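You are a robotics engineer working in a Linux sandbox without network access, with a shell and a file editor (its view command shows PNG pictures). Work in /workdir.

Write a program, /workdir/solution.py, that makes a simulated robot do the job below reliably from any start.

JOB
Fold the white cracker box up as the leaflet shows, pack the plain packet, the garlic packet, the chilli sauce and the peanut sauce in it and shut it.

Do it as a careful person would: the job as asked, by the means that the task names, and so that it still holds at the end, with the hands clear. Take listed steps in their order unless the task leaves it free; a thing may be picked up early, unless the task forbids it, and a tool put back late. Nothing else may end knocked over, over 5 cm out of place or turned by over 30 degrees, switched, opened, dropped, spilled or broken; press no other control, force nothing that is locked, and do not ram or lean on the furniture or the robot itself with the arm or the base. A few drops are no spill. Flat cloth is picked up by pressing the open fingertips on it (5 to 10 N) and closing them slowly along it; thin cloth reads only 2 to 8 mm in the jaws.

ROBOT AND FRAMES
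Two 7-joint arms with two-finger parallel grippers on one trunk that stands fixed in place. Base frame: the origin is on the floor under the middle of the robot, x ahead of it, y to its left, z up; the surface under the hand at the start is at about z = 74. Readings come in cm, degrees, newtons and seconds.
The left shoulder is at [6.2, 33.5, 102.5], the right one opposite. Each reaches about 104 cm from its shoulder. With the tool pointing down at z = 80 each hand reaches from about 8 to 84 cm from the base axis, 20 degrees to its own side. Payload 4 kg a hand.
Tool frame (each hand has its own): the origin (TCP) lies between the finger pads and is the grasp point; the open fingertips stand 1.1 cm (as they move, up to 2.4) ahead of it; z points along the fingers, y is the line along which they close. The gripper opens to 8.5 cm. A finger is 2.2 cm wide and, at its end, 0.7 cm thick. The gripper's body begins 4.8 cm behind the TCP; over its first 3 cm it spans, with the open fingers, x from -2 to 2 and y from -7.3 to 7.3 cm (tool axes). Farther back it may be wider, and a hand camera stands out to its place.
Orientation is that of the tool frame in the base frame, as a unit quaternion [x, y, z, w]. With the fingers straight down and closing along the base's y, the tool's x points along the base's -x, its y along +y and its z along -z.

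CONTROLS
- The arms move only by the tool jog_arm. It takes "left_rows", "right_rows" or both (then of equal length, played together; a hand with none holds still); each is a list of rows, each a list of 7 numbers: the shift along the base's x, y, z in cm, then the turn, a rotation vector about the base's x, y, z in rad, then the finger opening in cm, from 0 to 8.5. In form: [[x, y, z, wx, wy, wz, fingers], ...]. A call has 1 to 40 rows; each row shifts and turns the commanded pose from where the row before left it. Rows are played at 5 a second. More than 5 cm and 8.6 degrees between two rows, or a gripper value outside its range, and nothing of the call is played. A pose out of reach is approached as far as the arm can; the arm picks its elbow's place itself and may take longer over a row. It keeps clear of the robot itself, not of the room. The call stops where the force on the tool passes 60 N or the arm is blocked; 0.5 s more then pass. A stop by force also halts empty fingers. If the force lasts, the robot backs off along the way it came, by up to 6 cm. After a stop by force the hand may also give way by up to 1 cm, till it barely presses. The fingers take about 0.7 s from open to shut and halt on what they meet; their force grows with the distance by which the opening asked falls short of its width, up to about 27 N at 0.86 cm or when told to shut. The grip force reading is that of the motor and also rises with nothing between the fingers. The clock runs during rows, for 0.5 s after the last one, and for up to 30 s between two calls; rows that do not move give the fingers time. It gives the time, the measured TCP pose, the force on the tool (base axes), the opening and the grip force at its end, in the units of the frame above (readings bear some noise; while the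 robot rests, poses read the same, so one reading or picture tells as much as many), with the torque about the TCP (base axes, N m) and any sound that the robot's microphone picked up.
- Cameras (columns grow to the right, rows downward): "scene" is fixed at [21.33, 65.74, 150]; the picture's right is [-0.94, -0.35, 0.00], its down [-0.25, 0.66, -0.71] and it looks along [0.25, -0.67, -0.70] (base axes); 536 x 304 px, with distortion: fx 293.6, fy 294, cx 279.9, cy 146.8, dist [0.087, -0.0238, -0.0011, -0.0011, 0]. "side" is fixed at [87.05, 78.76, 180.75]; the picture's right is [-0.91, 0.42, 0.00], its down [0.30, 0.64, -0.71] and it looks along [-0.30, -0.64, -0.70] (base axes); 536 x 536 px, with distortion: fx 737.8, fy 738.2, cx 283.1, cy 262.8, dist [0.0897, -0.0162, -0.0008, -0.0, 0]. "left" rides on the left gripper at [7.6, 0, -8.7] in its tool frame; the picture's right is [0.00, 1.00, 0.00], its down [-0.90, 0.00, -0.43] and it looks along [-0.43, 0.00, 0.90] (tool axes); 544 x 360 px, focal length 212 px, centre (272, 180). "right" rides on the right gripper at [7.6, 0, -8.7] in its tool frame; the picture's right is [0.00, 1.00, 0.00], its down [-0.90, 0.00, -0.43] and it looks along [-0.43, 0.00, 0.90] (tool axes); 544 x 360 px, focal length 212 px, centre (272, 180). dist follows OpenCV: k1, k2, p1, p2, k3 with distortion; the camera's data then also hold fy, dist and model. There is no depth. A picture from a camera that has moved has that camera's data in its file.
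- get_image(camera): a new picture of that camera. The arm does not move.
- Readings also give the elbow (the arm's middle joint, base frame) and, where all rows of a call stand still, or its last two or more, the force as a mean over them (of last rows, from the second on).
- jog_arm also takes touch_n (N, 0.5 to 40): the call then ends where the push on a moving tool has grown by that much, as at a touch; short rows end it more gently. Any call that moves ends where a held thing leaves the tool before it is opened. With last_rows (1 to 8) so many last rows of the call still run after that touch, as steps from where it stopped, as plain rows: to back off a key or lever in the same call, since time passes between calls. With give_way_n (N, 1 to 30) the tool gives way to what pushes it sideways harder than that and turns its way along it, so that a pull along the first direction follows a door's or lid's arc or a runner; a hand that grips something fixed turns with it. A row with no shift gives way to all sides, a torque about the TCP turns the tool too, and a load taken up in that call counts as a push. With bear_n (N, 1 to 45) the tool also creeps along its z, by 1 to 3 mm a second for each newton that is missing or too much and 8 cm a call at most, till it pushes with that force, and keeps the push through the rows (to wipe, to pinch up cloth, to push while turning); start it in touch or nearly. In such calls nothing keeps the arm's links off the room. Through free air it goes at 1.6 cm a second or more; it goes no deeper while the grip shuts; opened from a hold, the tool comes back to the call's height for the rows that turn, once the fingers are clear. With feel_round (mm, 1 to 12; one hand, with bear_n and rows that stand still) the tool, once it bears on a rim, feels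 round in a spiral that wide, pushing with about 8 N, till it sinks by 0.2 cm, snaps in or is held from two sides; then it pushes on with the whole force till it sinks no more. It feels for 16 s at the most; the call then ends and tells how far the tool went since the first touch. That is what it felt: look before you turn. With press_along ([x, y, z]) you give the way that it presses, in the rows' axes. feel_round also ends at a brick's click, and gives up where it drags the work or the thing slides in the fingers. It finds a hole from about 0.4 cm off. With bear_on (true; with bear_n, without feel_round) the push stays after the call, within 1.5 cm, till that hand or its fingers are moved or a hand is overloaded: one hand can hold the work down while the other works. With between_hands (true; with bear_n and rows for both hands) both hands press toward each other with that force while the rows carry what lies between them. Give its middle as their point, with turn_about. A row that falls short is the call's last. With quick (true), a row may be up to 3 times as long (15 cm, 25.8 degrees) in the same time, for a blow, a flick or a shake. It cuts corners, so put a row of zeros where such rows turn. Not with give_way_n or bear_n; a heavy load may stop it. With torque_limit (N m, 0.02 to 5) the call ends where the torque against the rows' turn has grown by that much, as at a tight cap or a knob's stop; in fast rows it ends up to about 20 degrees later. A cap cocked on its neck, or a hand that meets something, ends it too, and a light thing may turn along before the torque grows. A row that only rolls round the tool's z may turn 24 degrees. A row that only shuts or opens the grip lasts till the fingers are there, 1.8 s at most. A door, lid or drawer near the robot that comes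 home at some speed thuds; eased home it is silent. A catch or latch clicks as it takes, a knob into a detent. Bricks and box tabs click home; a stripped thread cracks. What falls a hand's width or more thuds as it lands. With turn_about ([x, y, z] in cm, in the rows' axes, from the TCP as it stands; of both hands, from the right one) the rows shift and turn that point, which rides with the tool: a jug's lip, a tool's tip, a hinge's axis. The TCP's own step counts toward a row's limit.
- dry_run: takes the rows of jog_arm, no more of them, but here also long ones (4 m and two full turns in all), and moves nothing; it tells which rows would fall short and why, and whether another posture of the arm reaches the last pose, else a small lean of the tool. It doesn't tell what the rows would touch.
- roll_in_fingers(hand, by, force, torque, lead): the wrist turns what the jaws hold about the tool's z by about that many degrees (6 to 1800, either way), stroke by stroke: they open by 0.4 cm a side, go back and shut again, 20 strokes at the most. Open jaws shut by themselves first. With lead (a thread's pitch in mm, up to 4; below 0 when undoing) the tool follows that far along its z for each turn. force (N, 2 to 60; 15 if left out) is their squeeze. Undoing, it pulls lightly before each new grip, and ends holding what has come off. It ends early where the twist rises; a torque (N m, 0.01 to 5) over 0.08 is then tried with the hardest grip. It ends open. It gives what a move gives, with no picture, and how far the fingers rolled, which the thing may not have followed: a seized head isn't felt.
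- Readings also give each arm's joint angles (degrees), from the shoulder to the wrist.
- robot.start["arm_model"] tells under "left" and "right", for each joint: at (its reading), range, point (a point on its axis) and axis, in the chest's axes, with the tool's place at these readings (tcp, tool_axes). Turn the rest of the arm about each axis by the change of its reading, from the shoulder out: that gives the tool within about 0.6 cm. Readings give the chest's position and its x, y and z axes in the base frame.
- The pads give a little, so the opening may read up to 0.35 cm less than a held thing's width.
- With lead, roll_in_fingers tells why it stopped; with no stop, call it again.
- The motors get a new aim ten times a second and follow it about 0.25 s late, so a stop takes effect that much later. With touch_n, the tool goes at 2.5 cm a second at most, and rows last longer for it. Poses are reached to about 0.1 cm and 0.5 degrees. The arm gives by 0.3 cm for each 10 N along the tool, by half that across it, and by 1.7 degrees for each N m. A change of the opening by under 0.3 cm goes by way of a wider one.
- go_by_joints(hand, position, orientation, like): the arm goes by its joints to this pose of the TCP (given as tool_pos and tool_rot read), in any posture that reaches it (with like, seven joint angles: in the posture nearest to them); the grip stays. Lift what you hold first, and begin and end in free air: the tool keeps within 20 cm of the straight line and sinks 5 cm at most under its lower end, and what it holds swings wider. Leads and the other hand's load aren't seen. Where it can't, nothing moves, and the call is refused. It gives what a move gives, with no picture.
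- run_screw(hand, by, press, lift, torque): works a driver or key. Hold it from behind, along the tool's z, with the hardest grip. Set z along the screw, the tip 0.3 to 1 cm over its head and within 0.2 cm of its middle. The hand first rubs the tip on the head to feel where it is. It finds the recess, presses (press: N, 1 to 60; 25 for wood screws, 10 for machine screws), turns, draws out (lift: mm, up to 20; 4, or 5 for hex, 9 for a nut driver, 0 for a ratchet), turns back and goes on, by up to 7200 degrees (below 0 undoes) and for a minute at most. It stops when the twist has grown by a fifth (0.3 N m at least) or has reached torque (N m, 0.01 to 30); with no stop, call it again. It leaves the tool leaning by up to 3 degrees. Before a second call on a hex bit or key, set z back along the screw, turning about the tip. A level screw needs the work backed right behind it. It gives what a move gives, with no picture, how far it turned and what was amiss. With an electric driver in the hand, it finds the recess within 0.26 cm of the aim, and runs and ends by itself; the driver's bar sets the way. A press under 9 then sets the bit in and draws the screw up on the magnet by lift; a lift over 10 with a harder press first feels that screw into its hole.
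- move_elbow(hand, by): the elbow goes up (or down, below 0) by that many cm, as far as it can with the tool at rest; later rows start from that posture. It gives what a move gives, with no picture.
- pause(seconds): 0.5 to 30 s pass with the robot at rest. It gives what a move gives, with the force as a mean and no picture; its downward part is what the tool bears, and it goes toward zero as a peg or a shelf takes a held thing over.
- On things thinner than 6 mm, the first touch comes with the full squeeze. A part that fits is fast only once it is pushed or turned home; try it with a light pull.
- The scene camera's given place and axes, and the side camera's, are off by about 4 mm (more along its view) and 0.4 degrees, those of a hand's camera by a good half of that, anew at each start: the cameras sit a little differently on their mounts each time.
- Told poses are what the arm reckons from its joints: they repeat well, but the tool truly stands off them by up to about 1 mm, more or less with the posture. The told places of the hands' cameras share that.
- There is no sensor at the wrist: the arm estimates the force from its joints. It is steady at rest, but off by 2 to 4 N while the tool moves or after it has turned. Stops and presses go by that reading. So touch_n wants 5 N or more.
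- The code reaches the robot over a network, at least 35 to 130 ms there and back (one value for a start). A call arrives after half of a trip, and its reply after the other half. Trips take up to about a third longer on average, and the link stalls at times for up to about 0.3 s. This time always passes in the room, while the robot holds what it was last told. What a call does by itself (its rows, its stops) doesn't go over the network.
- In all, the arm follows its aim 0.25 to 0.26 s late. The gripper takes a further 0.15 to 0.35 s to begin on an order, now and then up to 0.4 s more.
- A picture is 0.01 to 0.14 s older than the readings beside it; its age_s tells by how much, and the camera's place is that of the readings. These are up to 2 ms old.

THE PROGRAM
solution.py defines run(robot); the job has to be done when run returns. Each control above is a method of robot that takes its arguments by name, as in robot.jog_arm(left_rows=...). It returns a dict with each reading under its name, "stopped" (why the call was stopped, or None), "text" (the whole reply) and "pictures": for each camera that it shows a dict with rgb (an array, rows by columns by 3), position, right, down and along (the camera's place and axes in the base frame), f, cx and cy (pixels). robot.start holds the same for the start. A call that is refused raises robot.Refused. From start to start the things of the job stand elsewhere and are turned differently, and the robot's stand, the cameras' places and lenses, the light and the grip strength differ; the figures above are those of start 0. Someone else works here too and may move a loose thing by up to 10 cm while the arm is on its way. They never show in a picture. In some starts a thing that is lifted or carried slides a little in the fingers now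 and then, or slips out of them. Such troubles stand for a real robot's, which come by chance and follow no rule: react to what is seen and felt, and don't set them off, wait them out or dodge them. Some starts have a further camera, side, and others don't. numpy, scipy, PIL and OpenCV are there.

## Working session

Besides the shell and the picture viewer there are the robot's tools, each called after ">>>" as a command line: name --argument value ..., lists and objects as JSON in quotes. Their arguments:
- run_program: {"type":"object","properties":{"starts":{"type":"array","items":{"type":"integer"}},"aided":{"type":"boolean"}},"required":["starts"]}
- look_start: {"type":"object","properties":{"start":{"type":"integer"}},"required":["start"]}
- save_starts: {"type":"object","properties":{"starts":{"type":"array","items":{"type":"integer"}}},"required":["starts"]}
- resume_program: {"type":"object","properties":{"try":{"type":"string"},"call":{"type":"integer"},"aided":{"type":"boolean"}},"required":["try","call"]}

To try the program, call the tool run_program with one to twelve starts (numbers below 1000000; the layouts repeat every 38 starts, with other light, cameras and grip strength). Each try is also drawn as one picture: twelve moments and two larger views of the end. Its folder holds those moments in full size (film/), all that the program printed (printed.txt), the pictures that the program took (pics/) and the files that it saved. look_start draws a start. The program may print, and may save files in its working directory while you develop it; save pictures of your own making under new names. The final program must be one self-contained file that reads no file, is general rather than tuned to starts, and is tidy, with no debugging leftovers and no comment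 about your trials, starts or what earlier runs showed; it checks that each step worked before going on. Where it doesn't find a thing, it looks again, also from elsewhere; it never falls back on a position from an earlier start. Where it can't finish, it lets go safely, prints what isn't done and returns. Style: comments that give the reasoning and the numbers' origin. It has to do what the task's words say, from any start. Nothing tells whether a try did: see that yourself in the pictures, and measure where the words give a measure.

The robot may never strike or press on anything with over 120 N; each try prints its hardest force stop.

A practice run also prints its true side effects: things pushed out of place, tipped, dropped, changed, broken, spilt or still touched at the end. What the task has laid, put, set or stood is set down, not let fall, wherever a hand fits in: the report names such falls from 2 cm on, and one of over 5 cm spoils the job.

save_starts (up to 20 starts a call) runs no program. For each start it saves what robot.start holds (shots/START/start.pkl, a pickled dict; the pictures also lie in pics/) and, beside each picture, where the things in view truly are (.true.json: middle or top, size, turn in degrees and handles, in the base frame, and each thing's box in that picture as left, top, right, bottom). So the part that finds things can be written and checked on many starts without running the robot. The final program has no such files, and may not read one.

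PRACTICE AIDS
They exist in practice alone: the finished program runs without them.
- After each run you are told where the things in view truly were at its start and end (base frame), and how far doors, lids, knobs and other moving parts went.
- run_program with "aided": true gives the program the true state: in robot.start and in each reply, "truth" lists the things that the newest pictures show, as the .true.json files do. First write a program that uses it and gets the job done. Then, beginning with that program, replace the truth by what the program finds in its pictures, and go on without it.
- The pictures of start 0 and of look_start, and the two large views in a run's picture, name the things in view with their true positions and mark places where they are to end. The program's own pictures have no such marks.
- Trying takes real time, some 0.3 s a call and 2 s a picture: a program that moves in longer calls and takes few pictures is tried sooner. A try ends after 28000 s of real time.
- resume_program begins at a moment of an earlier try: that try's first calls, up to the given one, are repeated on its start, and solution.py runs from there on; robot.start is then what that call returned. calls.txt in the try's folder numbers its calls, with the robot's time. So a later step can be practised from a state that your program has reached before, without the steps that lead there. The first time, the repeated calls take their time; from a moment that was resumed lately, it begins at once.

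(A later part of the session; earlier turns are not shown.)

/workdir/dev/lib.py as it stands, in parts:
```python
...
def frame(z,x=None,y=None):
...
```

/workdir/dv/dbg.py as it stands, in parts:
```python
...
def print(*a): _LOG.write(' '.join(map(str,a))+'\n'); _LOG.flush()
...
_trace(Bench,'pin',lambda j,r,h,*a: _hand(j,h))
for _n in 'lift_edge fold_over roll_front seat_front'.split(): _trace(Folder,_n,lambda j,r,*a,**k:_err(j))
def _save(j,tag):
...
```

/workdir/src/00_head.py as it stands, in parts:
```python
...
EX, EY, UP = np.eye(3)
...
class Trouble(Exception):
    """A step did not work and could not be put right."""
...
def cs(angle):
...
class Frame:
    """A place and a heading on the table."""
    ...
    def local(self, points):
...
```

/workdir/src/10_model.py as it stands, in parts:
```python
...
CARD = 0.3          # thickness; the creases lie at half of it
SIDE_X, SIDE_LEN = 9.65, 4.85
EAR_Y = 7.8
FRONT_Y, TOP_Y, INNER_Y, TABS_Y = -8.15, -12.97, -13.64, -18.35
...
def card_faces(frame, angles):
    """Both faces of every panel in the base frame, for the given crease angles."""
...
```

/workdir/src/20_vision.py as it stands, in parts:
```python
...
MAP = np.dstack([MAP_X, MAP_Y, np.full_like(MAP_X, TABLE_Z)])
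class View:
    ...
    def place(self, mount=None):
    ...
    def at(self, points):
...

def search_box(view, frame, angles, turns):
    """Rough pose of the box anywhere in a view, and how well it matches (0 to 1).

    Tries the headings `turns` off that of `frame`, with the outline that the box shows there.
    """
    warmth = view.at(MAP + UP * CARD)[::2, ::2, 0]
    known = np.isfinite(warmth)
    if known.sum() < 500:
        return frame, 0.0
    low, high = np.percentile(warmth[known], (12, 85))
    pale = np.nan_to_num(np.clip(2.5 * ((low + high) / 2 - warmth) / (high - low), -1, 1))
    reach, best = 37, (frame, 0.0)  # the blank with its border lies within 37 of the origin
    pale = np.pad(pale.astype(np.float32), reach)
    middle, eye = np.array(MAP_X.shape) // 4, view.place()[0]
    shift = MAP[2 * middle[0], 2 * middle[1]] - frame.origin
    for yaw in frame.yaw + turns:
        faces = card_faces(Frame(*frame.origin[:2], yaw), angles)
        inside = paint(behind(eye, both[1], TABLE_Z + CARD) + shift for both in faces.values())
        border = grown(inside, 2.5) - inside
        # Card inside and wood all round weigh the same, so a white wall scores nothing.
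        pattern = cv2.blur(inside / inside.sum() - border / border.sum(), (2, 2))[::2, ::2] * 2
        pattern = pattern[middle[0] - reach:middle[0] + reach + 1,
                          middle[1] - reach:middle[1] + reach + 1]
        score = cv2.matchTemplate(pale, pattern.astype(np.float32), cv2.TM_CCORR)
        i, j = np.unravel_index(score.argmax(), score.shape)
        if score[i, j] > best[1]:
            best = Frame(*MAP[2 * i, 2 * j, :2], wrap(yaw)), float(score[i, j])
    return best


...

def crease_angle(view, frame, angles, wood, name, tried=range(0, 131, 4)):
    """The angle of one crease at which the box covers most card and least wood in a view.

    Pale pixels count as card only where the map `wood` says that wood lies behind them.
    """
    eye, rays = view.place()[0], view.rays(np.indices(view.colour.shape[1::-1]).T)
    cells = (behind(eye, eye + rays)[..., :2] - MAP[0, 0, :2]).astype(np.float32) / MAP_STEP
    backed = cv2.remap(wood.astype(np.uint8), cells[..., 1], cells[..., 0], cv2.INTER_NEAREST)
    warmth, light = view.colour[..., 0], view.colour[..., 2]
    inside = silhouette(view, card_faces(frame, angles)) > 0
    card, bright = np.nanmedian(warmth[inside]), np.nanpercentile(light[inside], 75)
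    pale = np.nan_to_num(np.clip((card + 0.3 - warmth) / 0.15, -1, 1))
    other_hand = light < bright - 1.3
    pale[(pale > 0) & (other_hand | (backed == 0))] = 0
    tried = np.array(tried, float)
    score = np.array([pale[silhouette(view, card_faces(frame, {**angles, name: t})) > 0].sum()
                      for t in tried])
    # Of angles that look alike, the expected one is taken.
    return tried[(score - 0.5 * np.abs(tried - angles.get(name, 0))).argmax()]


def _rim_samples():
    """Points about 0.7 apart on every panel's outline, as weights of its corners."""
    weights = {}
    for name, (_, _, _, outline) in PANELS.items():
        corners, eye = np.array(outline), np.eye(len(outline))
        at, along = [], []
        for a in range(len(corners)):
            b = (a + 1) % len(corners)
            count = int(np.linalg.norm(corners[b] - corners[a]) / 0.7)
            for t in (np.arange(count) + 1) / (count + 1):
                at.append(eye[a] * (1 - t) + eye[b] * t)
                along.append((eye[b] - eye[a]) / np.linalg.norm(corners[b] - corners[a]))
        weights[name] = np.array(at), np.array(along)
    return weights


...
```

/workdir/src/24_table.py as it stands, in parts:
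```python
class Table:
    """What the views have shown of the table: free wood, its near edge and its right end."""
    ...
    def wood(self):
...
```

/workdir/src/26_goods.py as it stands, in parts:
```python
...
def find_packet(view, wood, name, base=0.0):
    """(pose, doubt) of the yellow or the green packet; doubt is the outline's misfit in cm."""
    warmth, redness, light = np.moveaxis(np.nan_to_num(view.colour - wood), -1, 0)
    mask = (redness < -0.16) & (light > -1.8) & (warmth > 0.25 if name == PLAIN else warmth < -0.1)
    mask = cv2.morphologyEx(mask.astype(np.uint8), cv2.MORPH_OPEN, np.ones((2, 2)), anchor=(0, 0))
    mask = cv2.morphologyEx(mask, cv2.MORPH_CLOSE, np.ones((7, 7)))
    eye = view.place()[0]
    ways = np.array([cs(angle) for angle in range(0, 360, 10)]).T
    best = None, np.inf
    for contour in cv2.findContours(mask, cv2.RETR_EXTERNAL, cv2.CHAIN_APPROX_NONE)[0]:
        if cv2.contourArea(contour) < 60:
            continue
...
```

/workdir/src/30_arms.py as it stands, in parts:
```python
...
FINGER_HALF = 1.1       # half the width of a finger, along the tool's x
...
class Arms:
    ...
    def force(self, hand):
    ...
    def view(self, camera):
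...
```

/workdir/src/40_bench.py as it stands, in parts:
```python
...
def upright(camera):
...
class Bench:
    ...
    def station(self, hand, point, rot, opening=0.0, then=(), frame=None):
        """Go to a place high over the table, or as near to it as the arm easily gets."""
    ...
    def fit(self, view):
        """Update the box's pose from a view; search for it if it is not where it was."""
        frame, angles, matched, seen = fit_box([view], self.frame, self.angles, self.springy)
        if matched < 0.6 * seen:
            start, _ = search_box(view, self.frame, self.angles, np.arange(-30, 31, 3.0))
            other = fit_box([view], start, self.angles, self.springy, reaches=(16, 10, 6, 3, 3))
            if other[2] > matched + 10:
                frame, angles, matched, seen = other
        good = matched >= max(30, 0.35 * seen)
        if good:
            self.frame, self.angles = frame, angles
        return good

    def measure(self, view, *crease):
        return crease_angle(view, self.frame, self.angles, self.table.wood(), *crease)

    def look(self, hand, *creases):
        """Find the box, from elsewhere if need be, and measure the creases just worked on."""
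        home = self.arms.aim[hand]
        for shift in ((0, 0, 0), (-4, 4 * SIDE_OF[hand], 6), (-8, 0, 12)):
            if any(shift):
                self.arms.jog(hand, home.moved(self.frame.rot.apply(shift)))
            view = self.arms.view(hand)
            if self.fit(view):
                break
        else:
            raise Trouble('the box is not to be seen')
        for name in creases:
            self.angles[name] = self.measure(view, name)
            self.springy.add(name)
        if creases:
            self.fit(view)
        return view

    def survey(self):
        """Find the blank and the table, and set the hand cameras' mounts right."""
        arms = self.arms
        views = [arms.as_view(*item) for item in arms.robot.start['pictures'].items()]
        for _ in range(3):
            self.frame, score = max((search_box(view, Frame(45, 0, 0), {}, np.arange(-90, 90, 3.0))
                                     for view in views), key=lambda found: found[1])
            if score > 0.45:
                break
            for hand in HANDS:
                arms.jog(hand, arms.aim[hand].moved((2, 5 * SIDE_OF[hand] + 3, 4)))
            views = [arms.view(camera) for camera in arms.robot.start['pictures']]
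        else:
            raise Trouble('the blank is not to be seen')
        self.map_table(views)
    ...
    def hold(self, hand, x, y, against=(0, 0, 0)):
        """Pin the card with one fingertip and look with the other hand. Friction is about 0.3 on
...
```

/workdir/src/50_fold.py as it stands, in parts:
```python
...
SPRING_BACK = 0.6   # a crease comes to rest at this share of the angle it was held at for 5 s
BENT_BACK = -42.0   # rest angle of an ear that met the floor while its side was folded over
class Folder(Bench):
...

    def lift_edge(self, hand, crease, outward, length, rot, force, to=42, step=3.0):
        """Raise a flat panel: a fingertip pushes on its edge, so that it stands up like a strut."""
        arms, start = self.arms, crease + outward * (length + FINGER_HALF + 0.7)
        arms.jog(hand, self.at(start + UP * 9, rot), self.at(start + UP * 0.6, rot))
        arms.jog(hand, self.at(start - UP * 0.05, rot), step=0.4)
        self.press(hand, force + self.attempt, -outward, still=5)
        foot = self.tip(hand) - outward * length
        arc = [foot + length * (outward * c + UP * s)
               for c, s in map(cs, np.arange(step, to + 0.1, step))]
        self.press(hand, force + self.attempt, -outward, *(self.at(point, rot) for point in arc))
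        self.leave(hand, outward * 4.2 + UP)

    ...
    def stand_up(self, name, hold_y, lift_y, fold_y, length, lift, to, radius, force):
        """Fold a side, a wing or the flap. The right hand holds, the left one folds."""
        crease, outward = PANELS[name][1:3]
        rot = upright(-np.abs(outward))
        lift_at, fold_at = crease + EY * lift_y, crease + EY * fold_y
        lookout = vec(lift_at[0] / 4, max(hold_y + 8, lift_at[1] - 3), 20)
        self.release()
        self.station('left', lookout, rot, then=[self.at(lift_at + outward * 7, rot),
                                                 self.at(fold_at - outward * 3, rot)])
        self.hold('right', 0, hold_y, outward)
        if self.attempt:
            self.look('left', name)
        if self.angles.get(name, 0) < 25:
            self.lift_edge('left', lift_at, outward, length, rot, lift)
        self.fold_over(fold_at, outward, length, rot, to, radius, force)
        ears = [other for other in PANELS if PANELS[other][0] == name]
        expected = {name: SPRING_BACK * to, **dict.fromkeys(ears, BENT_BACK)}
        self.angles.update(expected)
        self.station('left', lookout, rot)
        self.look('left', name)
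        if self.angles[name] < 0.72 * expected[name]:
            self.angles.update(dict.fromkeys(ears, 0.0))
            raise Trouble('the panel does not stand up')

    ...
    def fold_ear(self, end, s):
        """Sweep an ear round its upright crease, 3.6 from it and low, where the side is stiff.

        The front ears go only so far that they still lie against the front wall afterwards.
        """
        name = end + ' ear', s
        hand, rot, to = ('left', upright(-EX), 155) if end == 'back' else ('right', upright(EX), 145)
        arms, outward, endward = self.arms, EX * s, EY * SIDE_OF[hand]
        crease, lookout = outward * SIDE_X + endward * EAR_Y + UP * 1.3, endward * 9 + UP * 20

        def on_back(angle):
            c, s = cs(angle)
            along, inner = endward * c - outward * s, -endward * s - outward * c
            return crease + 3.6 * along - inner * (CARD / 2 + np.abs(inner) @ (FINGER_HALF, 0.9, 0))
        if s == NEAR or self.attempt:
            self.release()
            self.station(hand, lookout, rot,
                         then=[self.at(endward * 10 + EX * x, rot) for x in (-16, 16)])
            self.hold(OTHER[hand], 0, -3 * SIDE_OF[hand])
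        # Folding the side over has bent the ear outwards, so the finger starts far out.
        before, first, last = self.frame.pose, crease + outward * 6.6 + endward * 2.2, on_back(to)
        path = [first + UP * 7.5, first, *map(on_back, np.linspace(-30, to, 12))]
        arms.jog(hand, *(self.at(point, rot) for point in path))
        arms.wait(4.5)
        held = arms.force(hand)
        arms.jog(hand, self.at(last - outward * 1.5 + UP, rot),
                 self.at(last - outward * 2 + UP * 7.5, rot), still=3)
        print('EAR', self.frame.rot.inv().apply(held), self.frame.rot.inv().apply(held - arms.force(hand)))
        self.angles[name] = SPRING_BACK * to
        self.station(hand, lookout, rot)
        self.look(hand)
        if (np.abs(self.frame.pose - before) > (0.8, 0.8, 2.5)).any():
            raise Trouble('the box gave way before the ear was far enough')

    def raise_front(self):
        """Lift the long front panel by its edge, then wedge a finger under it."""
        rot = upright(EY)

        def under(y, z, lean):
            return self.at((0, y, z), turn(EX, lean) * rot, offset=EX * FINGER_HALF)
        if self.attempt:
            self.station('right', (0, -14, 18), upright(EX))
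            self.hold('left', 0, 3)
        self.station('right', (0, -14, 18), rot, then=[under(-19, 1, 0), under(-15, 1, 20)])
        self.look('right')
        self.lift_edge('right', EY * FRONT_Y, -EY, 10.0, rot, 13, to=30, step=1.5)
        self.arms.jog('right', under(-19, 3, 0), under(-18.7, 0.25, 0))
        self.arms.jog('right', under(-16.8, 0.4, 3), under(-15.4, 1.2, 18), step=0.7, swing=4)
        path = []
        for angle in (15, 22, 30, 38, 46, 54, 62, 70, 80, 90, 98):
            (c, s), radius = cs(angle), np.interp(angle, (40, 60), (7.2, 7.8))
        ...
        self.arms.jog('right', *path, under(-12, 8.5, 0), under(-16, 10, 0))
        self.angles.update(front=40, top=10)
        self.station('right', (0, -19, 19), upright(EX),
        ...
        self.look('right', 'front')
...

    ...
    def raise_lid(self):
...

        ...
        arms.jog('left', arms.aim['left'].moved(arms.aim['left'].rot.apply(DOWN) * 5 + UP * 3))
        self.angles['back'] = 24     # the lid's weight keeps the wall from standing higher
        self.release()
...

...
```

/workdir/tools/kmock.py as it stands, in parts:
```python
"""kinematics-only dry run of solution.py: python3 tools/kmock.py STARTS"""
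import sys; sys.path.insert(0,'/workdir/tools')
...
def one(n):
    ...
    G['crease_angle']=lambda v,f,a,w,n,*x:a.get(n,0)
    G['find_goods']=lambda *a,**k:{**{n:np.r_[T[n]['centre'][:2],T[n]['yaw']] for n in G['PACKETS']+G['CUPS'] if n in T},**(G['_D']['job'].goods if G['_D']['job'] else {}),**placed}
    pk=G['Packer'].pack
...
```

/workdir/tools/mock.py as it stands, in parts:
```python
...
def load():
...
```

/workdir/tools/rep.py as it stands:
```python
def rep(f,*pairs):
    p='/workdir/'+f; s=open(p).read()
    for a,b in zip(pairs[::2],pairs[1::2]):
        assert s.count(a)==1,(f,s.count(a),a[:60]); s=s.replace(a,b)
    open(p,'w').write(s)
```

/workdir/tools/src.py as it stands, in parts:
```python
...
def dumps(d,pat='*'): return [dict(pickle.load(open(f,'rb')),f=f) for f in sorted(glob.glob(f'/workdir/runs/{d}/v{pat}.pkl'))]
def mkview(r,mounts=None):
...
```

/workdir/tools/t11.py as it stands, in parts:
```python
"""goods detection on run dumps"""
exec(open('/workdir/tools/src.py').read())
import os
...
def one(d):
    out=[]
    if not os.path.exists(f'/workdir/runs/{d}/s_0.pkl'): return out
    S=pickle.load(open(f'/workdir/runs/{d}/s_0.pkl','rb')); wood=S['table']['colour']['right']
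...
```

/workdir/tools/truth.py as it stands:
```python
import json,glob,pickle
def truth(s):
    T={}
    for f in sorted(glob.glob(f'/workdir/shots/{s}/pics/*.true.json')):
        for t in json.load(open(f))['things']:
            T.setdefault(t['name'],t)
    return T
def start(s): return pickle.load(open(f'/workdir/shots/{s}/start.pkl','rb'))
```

>>> resume_program --try "052_start3" --call 104 --aided true

```text
start 3: the program ran to its end; ended at 251 s after 31 calls; force stops 0; side effects: order box is still touched; picture: runs/053_start3/film.png
truly, at the start (base frame, cm): white cracker box middle [60.6, 1.9, 74.1], turned -4.0 degrees; plain packet middle [50.4, -22.1, 75.7], turned 61.0 degrees; white cracker box inside top [60.6, 2.1, 74.3], turned -4.0 degrees; garlic packet middle [60.7, -43.3, 75.7], turned -169.0 degrees; chilli sauce middle [68.8, -35.0, 75.7], turned 34.0 degrees; peanut sauce middle [49.9, -38.1, 75.7], turned -108.0 degrees; white cracker box left side middle [48.5, 2.7, 74.1], turned to 0.0 degrees (shut 90.0, open 0.0); white cracker box left front ear middle [47.9, -8.1, 74.1], turned to -0.0 degrees (shut 90.0, open 0.0); white cracker box left back ear middle [49.2, 13.2, 74.1], turned to 0.0 degrees (shut 90.0, open 0.0); white cracker box inner wall middle [59.6, -14.1, 74.1], turned to 0.0 degrees (shut 90.0, open 0.0); white cracker box left lid wing middle [50.9, 23.5, 74.1], turned to 0.0 degrees (shut 90.0, open 0.0); white cracker box wall top middle [59.7, -11.4, 74.1], turned to -0.0 degrees (shut 90.0, open 0.0); white cracker box front wall middle [59.9, -8.6, 74.1], turned to -0.0 degrees (shut 90.0, open 0.0); white cracker box back wall middle [61.2, 12.5, 74.1], turned to -0.0 degrees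 (shut 90.0, open 0.0); white cracker box lid middle [61.9, 22.5, 74.1], turned to 0.0 degrees (shut 90.0, open 0.0); slotted post middle [48.5, 39.2, 82.0], turned -90.0 degrees
truly, at the end (base frame, cm): white cracker box middle [51.4, 2.3, 74.1], turned -8.0 degrees; plain packet middle [50.4, -22.1, 75.7], turned 61.0 degrees; white cracker box inside top [51.4, 2.4, 74.3], turned -8.0 degrees; garlic packet middle [60.7, -43.3, 75.7], turned -169.0 degrees; chilli sauce middle [68.8, -35.0, 75.7], turned 34.0 degrees; peanut sauce middle [49.9, -38.1, 75.7], turned -108.0 degrees; white cracker box back wall middle [52.9, 12.7, 74.1], turned to 0.2 degrees (shut 90.0, open 0.0); white cracker box left back ear middle [45.4, 10.9, 76.7], turned to 92.9 degrees (shut 90.0, open 0.0); white cracker box right back ear middle [59.6, 9.2, 76.8], turned to 85.7 degrees (shut 90.0, open 0.0); white cracker box left side middle [41.6, 3.7, 76.6], turned to 85.7 degrees (shut 90.0, open 0.0); white cracker box right side middle [61.1, 0.9, 76.6], turned to 85.0 degrees (shut 90.0, open 0.0); white cracker box left front ear middle [43.4, -4.9, 76.8], turned to 83.0 degrees (shut 90.0, open 0.0); white cracker box front wall middle [49.9, -8.2, 74.1], turned to -0.0 degrees (shut 90.0, open 0.0); white cracker box lid middle [54.3, 22.7, 74.2], turned to -0.2 degrees (shut 90.0, open 0.0); white cracker box wall top middle [49.5, -10.9, 74.2], turned to 0.0 degrees (shut 90.0, open 0.0); white cracker box right front ear middle [61.7, -9.3, 76.4], turned to -42.6 degrees (shut 90.0, open 0.0)
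truly, parts that move: white cracker box left side turns from 90 (shut) to 0 (open) degrees: 0 at the start, 0 to 161.1 on the way, 85.7 at the end; white cracker box left front ear turns from 90 (shut) to 0 (open) degrees: -0 at the start, -78.8 to 143.5 on the way, 83 at the end; white cracker box left back ear turns from 90 (shut) to 0 (open) degrees: 0 at the start, -78.9 to 159.8 on the way, 92.9 at the end; white cracker box inner wall turns from 90 (shut) to 0 (open) degrees: 0 at the start, 0 to 0 on the way, -0 at the end; white cracker box left lid wing turns from 90 (shut) to 0 (open) degrees: 0 at the start, 0 to 0.1 on the way, 0.1 at the end; white cracker box wall top turns from 90 (shut) to 0 (open) degrees: -0 at the start, -0 to -0 on the way, 0 at the end; white cracker box front wall turns from 90 (shut) to 0 (open) degrees: -0 at the start, -0 to 0.4 on the way, -0 at the end; white cracker box back wall turns from 90 (shut) to 0 (open) degrees: -0 at the start, -0.5 to 0.2 on the way, 0.2 at the end
```

```bash
cd /workdir && tail -22 runs/053_start3/log.txt | sed 's/ tilt None//; s/g0.0 //' | cut -c1-110
```

```text
115 pin l(-0.0,3.0,0.8) F(2,-6,44) 
116 look r e(-0.3,-0.0,0.2) 96/159  
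   r(-16.2,-10.1,8.8) F(0,-2,4) oF 1,-5,43 e(-0.3,-0.0,0.2) tilt 0 
   r(-16.2,-10.1,1.3) F(-1,-1,5) oF 2,-6,42 e(-0.3,-0.0,0.2) tilt 0 
   r(-12.7,-10.3,1.2) F(-1,-3,4) oF 1,-6,42 e(-0.3,-0.0,0.2) tilt 0 LFE=-28
   r(-11.9,-11.0,1.3) F(-0,0,5) oF 1,-6,41 e(-0.3,-0.0,0.2) tilt 0 LFE=-14
   r(-10.8,-11.6,1.3) F(-0,-1,4) oF 1,-5,41 e(-0.3,-0.0,0.2) tilt 0 LS=90 LFE=-1
   r(-9.9,-11.7,1.3) F(0,0,5) oF 1,-5,41 e(-0.3,-0.0,0.2) tilt 0 LFE=13
   r(-8.9,-11.7,1.3) F(-1,-1,4) oF 2,-6,42 e(-0.3,-0.0,0.2) tilt 0 LFE=28
   r(-7.9,-11.4,1.3) F(-3,-2,5) oF 1,-6,41 e(-0.3,-0.0,0.2) tilt 0 LS=92 LFE=44
   r(-6.9,-10.7,1.3) F(-2,-1,3) oF 2,-6,41 e(-0.3,-0.0,0.2) tilt 0 LFE=66
   r(-6.3,-9.6,1.3) F(-1,-3,6) oF 2,-6,42 e(-0.3,-0.0,0.2) tilt 0 LFE=84
   r(-5.9,-8.5,1.3) F(0,-3,5) oF 1,-6,41 e(-0.3,-0.0,0.2) tilt 0 LFE=104
   r(-5.8,-7.8,1.3) F(-0,-4,4) oF 1,-6,42 e(-0.3,-0.0,0.2) tilt 0 LFE=117
   r(-5.8,-6.8,1.3) F(0,-4,5) oF 1,-6,41 e(-0.3,-0.0,0.2) tilt 0 LFE=131
   r(-6.3,-5.8,1.4) F(1,-4,4) oF 1,-6,41 e(-0.3,-0.0,0.2) tilt 0 LS=89 LFE=144
   r(-4.3,-5.8,8.9) F(1,-1,4) oF -0,-6,42 e(-0.3,-0.0,0.2) tilt 0 LS=86 LFE=83
EAR [ 0.95 -3.2   4.  ] [ 0.36 -1.87  0.3 ]
   r(-4.2,-5.8,19.7) F(-0,-2,4) oF 0,-7,41 e(-0.3,-0.0,0.2) tilt 0 
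   r(0.0,-9.0,20.1) F(0,-1,4) oF 0,-6,42 e(-0.3,-0.0,0.2) tilt 0 
135 look r e(-0.3,-0.1,0.2) 102/158  
135 == 6 fold_ear t=251 e(-0.3,-0.1,0.2) 
```

```bash
cd /workdir && export OMP_NUM_THREADS=1 OPENBLAS_NUM_THREADS=1; cat > /tmp/t.py <<'E'
exec(open('/workdir/tools/src.py').read())
import os,inspect
src=open('/workdir/src/20_vision.py').read(); a=src.index('def crease_angle'); b=src.index('    # Of angles that look alike')
exec(src[a:b].replace('crease_angle','scores')+'    return score\n')
SH={('front ear',-1):'left front ear',('front ear',1):'right front ear',('back ear',-1):'left back ear',('back ear',1):'right back ear'}
R={}
for d in sorted(os.path.basename(d) for d in glob.glob('/workdir/runs/05[12]*')):
    S=pickle.load(open(f'/workdir/runs/{d}/s_0.pkl','rb')); T=Table(); vars(T).update(S['table']); T.frame=Frame(*T.frame)
    ns=[pickle.load(open(f,'rb'))['n'] if os.path.exists(f:=f'/workdir/runs/{d}/s_{i}.pkl') else 999 for i in (3,7)]
    for r in dumps(d):
        k=int(r['f'].split('/v')[1][:3])
        if not ns[0]<k<=ns[1]: continue
        v=mkview(r); F=Frame(*r['frame'])
        if abs(abs(F.local(v.place()[0])[0])-7.6)>1: continue
        for n,t in SH.items():
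            if (n[0]=='back ear')!=(r['cam']=='left') or t not in r['T']: continue
            s=scores(v,F,r['angles'],T.wood(),n,(BENT_BACK,-20,0,90)); R.setdefault((n,r['T'][t]['now']>30),[]).append(s[:3]-s[3])
for k in sorted(R): print(k,len(R[k]),np.percentile(R[k],(0,50,100),axis=0).T.round().astype(int).tolist())
E
python3 /tmp/t.py
```

```text
(('back ear', -1), False) 15 [[-136, 7, 177], [-272, -192, -25], [-148, -59, 28]]
(('back ear', -1), True) 34 [[-479, -315, -88], [-519, -359, -85], [-353, -202, -3]]
(('back ear', 1), False) 30 [[16, 52, 73], [-28, 55, 109], [-128, -5, 159]]
(('back ear', 1), True) 19 [[-12, 28, 104], [-92, 35, 121], [-248, -80, 44]]
(('front ear', -1), False) 14 [[0, 33, 89], [-36, -1, 80], [-128, -77, 10]]
(('front ear', -1), True) 37 [[-53, 0, 85], [-171, -11, 82], [-271, -100, 144]]
(('front ear', 1), False) 35 [[-250, 230, 432], [-342, -201, 79], [-243, -38, 157]]
(('front ear', 1), True) 16 [[-504, -290, 74], [-473, -308, 159], [-253, -129, 559]]
```

```bash
cd /workdir && export OMP_NUM_THREADS=1 OPENBLAS_NUM_THREADS=1; python3 - <<'E'
import sys; sys.path.insert(0,'tools')
from rep import rep
rep('src/20_vision.py',"""def _rim_samples():""",'''def ear_angle(view, frame, angles, name):
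    """The angle of an ear that stands in, by its brown upper edge over the white card; or None."""
    tried, ridges = np.arange(50, 121, 1.5), []
    for angle in tried:
        back, front = card_faces(frame, {**angles, name: angle})[name]
        edge = np.linspace(*(back + front)[1:3] / 2, 14)[3:]
        across = np.multiply.outer((-1.6, 0, 1.6), front[0] - back[0])
        before, on, after = view.at(edge + across[:, None])[..., 0]
        ridges.append(np.median(np.nan_to_num(on - np.maximum(before, after))))
    return tried[np.argmax(ridges)], max(ridges)


def _rim_samples():''')
E
python3 - <<'E'
s=open('/tmp/t.py').read()
s=s.replace("s=scores(v,F,r['angles'],T.wood(),n,(BENT_BACK,-20,0,90)); R.setdefault((n,r['T'][t]['now']>30),[]).append(s[:3]-s[3])","s=ear_angle(v,F,r['angles'],n); R.setdefault((n,r['T'][t]['now']>30),[]).append((s[0]-r['T'][t]['now'],s[1]*100))").replace("(0,50,100)","(0,10,50,90,100)")
open('/tmp/t.py','w').write(s)
E
python3 /tmp/t.py
```

```text
(('back ear', -1), False) 15 [[96, 106, 126, 156, 160], [0, 0, 0, 0, 1]]
(('back ear', -1), True) 34 [[-5, -2, 2, 5, 9], [13, 15, 19, 24, 27]]
(('back ear', 1), False) 30 [[92, 92, 127, 163, 163], [0, 0, 0, 0, 0]]
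(('back ear', 1), True) 19 [[-39, -9, 2, 5, 5], [0, 0, 8, 14, 19]]
(('front ear', -1), False) 14 [[93, 93, 93, 149, 153], [0, 0, 0, 0, 1]]
(('front ear', -1), True) 37 [[-32, -6, -2, 21, 34], [0, 0, 4, 9, 14]]
(('front ear', 1), False) 35 [[92, 115, 130, 139, 160], [0, 0, 0, 1, 1]]
(('front ear', 1), True) 16 [[-5, -4, -1, 3, 13], [1, 14, 17, 23, 26]]
```

```bash
cd /workdir && export OMP_NUM_THREADS=1 OPENBLAS_NUM_THREADS=1; python3 - <<'E'
import sys; sys.path.insert(0,'tools')
from rep import rep
rep('src/20_vision.py',"    return tried[np.argmax(ridges)], max(ridges)","    return tried[np.argmax(ridges)] if max(ridges) > 0.03 else None",
'''def search_box(view, frame, angles, turns):
    """Rough pose of the box anywhere in a view, and how well it matches (0 to 1).
''','''def search_box(view, frame, angles, turns, within):
    """Rough pose of the box so far round `frame`, and how well it matches (0 to 1).
''',
"""        i, j = np.unravel_index(score.argmax(), score.shape)
        if score[i, j] > best[1]:""","""        score[np.linalg.norm(MAP[::2, ::2] - frame.origin, axis=2) > within] = 0
        i, j = np.unravel_index(score.argmax(), score.shape)
        if score[i, j] > best[1]:""",
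"name, tried=range(0, 131, 4)):","name):","tried = np.array(tried, float)","tried = np.arange(0, 131, 4.0)")
rep('src/40_bench.py',"""search_box(view, self.frame, self.angles, np.arange(-30, 31, 3.0))""","""search_box(view, self.frame, self.angles, np.arange(-30, 31, 3.0), 13)""",
"if other[2] > matched + 10:","if other[2] > matched + 10 and other[2] * seen > 1.2 * matched * other[3]:",
"""            self.frame, score = max((search_box(view, Frame(45, 0, 0), {}, np.arange(-90, 90, 3.0))
                                     for view in views), key=lambda found: found[1])""",
"""            finds = [search_box(view, Frame(45, 0, 0), {}, np.arange(-90, 90, 3.0), 100)
                     for view in views]
            self.frame, score = max(finds, key=lambda found: found[1])""",
"""    def measure(self, view, *crease):
        return crease_angle(view, self.frame, self.angles, self.table.wood(), *crease)

""","","self.angles[name] = self.measure(view, name)","self.angles[name] = crease_angle(view, self.frame, self.angles, self.table.wood(), name)")
rep('src/26_goods.py',"(redness < -0.16) & (light > -1.8) & (warmth > 0.25 if","(redness < -0.13) & (light > -1.8) & (warmth > 0.15 if")
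rep('src/50_fold.py',"""        crease, lookout = outward * SIDE_X + endward * EAR_Y + UP * 1.3, endward * 9 + UP * 20

        def on_back(angle):
            c, s = cs(angle)
            along, inner = endward * c - outward * s, -endward * s - outward * c
            return crease + 3.6 * along - inner * (CARD / 2 + np.abs(inner) @ (FINGER_HALF, 0.9, 0))
""","""        crease = outward * SIDE_X + endward * EAR_Y
        lookout = endward * (9 - self.attempt) + outward * (3 + self.attempt) + UP * 20

        def on_back(angle):
            # The ear's tip passes over a slot in the floor: there the finger rises and, by
            # friction, takes it up.
            c, s = cs(angle)
            along, inner = endward * c - outward * s, -endward * s - outward * c
            return (crease + 3.6 * along - inner * (CARD / 2 + np.abs(inner) @ (FINGER_HALF, 0.9, 0))
                    + UP * np.interp(angle, (50, 112, 140), (1.0, 2.8, 1.3)))
""","""        before, first, last = self.frame.pose, crease + outward * 6.6 + endward * 2.2, on_back(to)
        path = [first + UP * 7.5, first,""","""        first, last = crease + outward * 6.6 + endward * 2.2 + UP, on_back(to)
        path = [first + UP * 7.8, first,""",
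"""        print('EAR', self.frame.rot.inv().apply(held), self.frame.rot.inv().apply(held - arms.force(hand)))
        self.angles[name] = SPRING_BACK * to
        self.station(hand, lookout, rot)
        self.look(hand)
        if (np.abs(self.frame.pose - before) > (0.8, 0.8, 2.5)).any():
            raise Trouble('the box gave way before the ear was far enough')
""","""        self.angles[name] = SPRING_BACK * to
        if np.linalg.norm(held - arms.force(hand)) > 10:    # a free ear pushes back with about 2
            raise Trouble('the ear has caught on something')
        self.station(hand, lookout, rot)
        if (ear_angle(self.look(hand), self.frame, self.angles, name) or 0) < 65:
            raise Trouble('the ear is not in')
""",
'''        """Lift the long front panel by its edge, then wedge a finger under it."""''',
'''        """Lift the inner wall by its edge, then wedge a finger under the whole front.

        The lift breaks the outer one of the wall's two top creases. It has to give first, or the
        inner wall would later come down on the ears instead of behind them.
        """''',
"""        if self.attempt:
            self.station('right', (0, -14, 18), upright(EX))
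            self.hold('left', 0, 3)
        self.station('right', (0, -14, 18), rot, then=[under(-19, 1, 0), under(-15, 1, 20)])
        self.look('right')
        self.lift_edge('right', EY * FRONT_Y, -EY, 10.0, rot, 13, to=30, step=1.5)
""","""        self.station('right', (0, -12, 20), upright(EX))
        self.hold('left', 0, 3, -EY)
        self.station('right', (0, -14, 18), rot, then=[under(-19, 1, 0), under(-15, 1, 20)])
        self.lift_edge('right', EY * TOP_Y, -EY, TOP_Y - TABS_Y, rot, 21)
""","self.angles.update(front=40, top=10)","self.angles.update(front=38, top=20)",
"def lift_edge(self, hand, crease, outward, length, rot, force, to=42, step=3.0):","def lift_edge(self, hand, crease, outward, length, rot, force):",
"np.arange(step, to + 0.1, step))]","range(3, 43, 3))]",
"self.angles['back'] = 24     # the lid's weight keeps the wall from standing higher","self.angles['back'] = 24     # where the wall, with the lid on it, comes to rest")
rep('tools/kmock.py',"    G['find_goods']=","    G['ear_angle']=lambda *a:88\n    G['find_goods']=")
rep('dv/dbg.py',"for _n in 'lift_edge","_ea=ear_angle\ndef ear_angle(*a): r=_ea(*a); print('  ear~',r); return r\nfor _n in 'lift_edge")
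E
python3 tools/t11.py 051 052 | cut -c1-200; ./build all.py; python3 tools/kmock.py 2 3 6 9 | cut -c1-200
```

```text
packet table 62 missed 0 err [0.23 0.46 0.48] score [0.03 0.07 0.13] []
packet box 92 missed 3 err [0.45 0.66 0.77] score [0.1  0.13 0.22] ['start4/322pl:nan', 'start4/339pl:nan', 'start4/362pl:nan', 'start7/355pl:0.8']
cup table 138 missed 0 err [0.27 0.61 1.2 ] score [0.29 0.38 0.75] ['start4/337ch:0.7', 'start4/372pe:1.2']
cup box 31 missed 1 err [0.2  0.29 0.34] score [0.43 0.81 1.13] ['start13/306ch:nan']
2 t574 c266 apart2.7@34 wall8@238 lim13@12r[78,32,92,97,-32,85,-162] miss0@318 end-49.5@0 | 59,6,-6 -> 50,4,0 ; 50,4,0 -> 51,-7,0 
3 t559 c267 apart2.7@34 wall3@260 lim0@12r[74,20,74,97,-20,78,-175] miss0@319 end-49.5@0 | 61,2,-3 -> 52,3,-12 ; 52,3,-12 -> 55,-6,4 
6 t564 c267 apart2.7@33 wall3.7@288 lim8@98r[33,30,-1,137,2,13,-24] miss0@319 end-49.5@0 | 47,-3,21 -> 43,-4,12 ; 43,-4,12 -> 41,-15,0 
9 t559 c267 apart2.7@34 wall4.3@131 lim0@12r[74,21,75,97,-21,78,-175] miss0@319 end-54.5@0 | 47,-5,-6 -> 45,-5,-8 ; 45,-5,-8 -> 47,-8,4 
```

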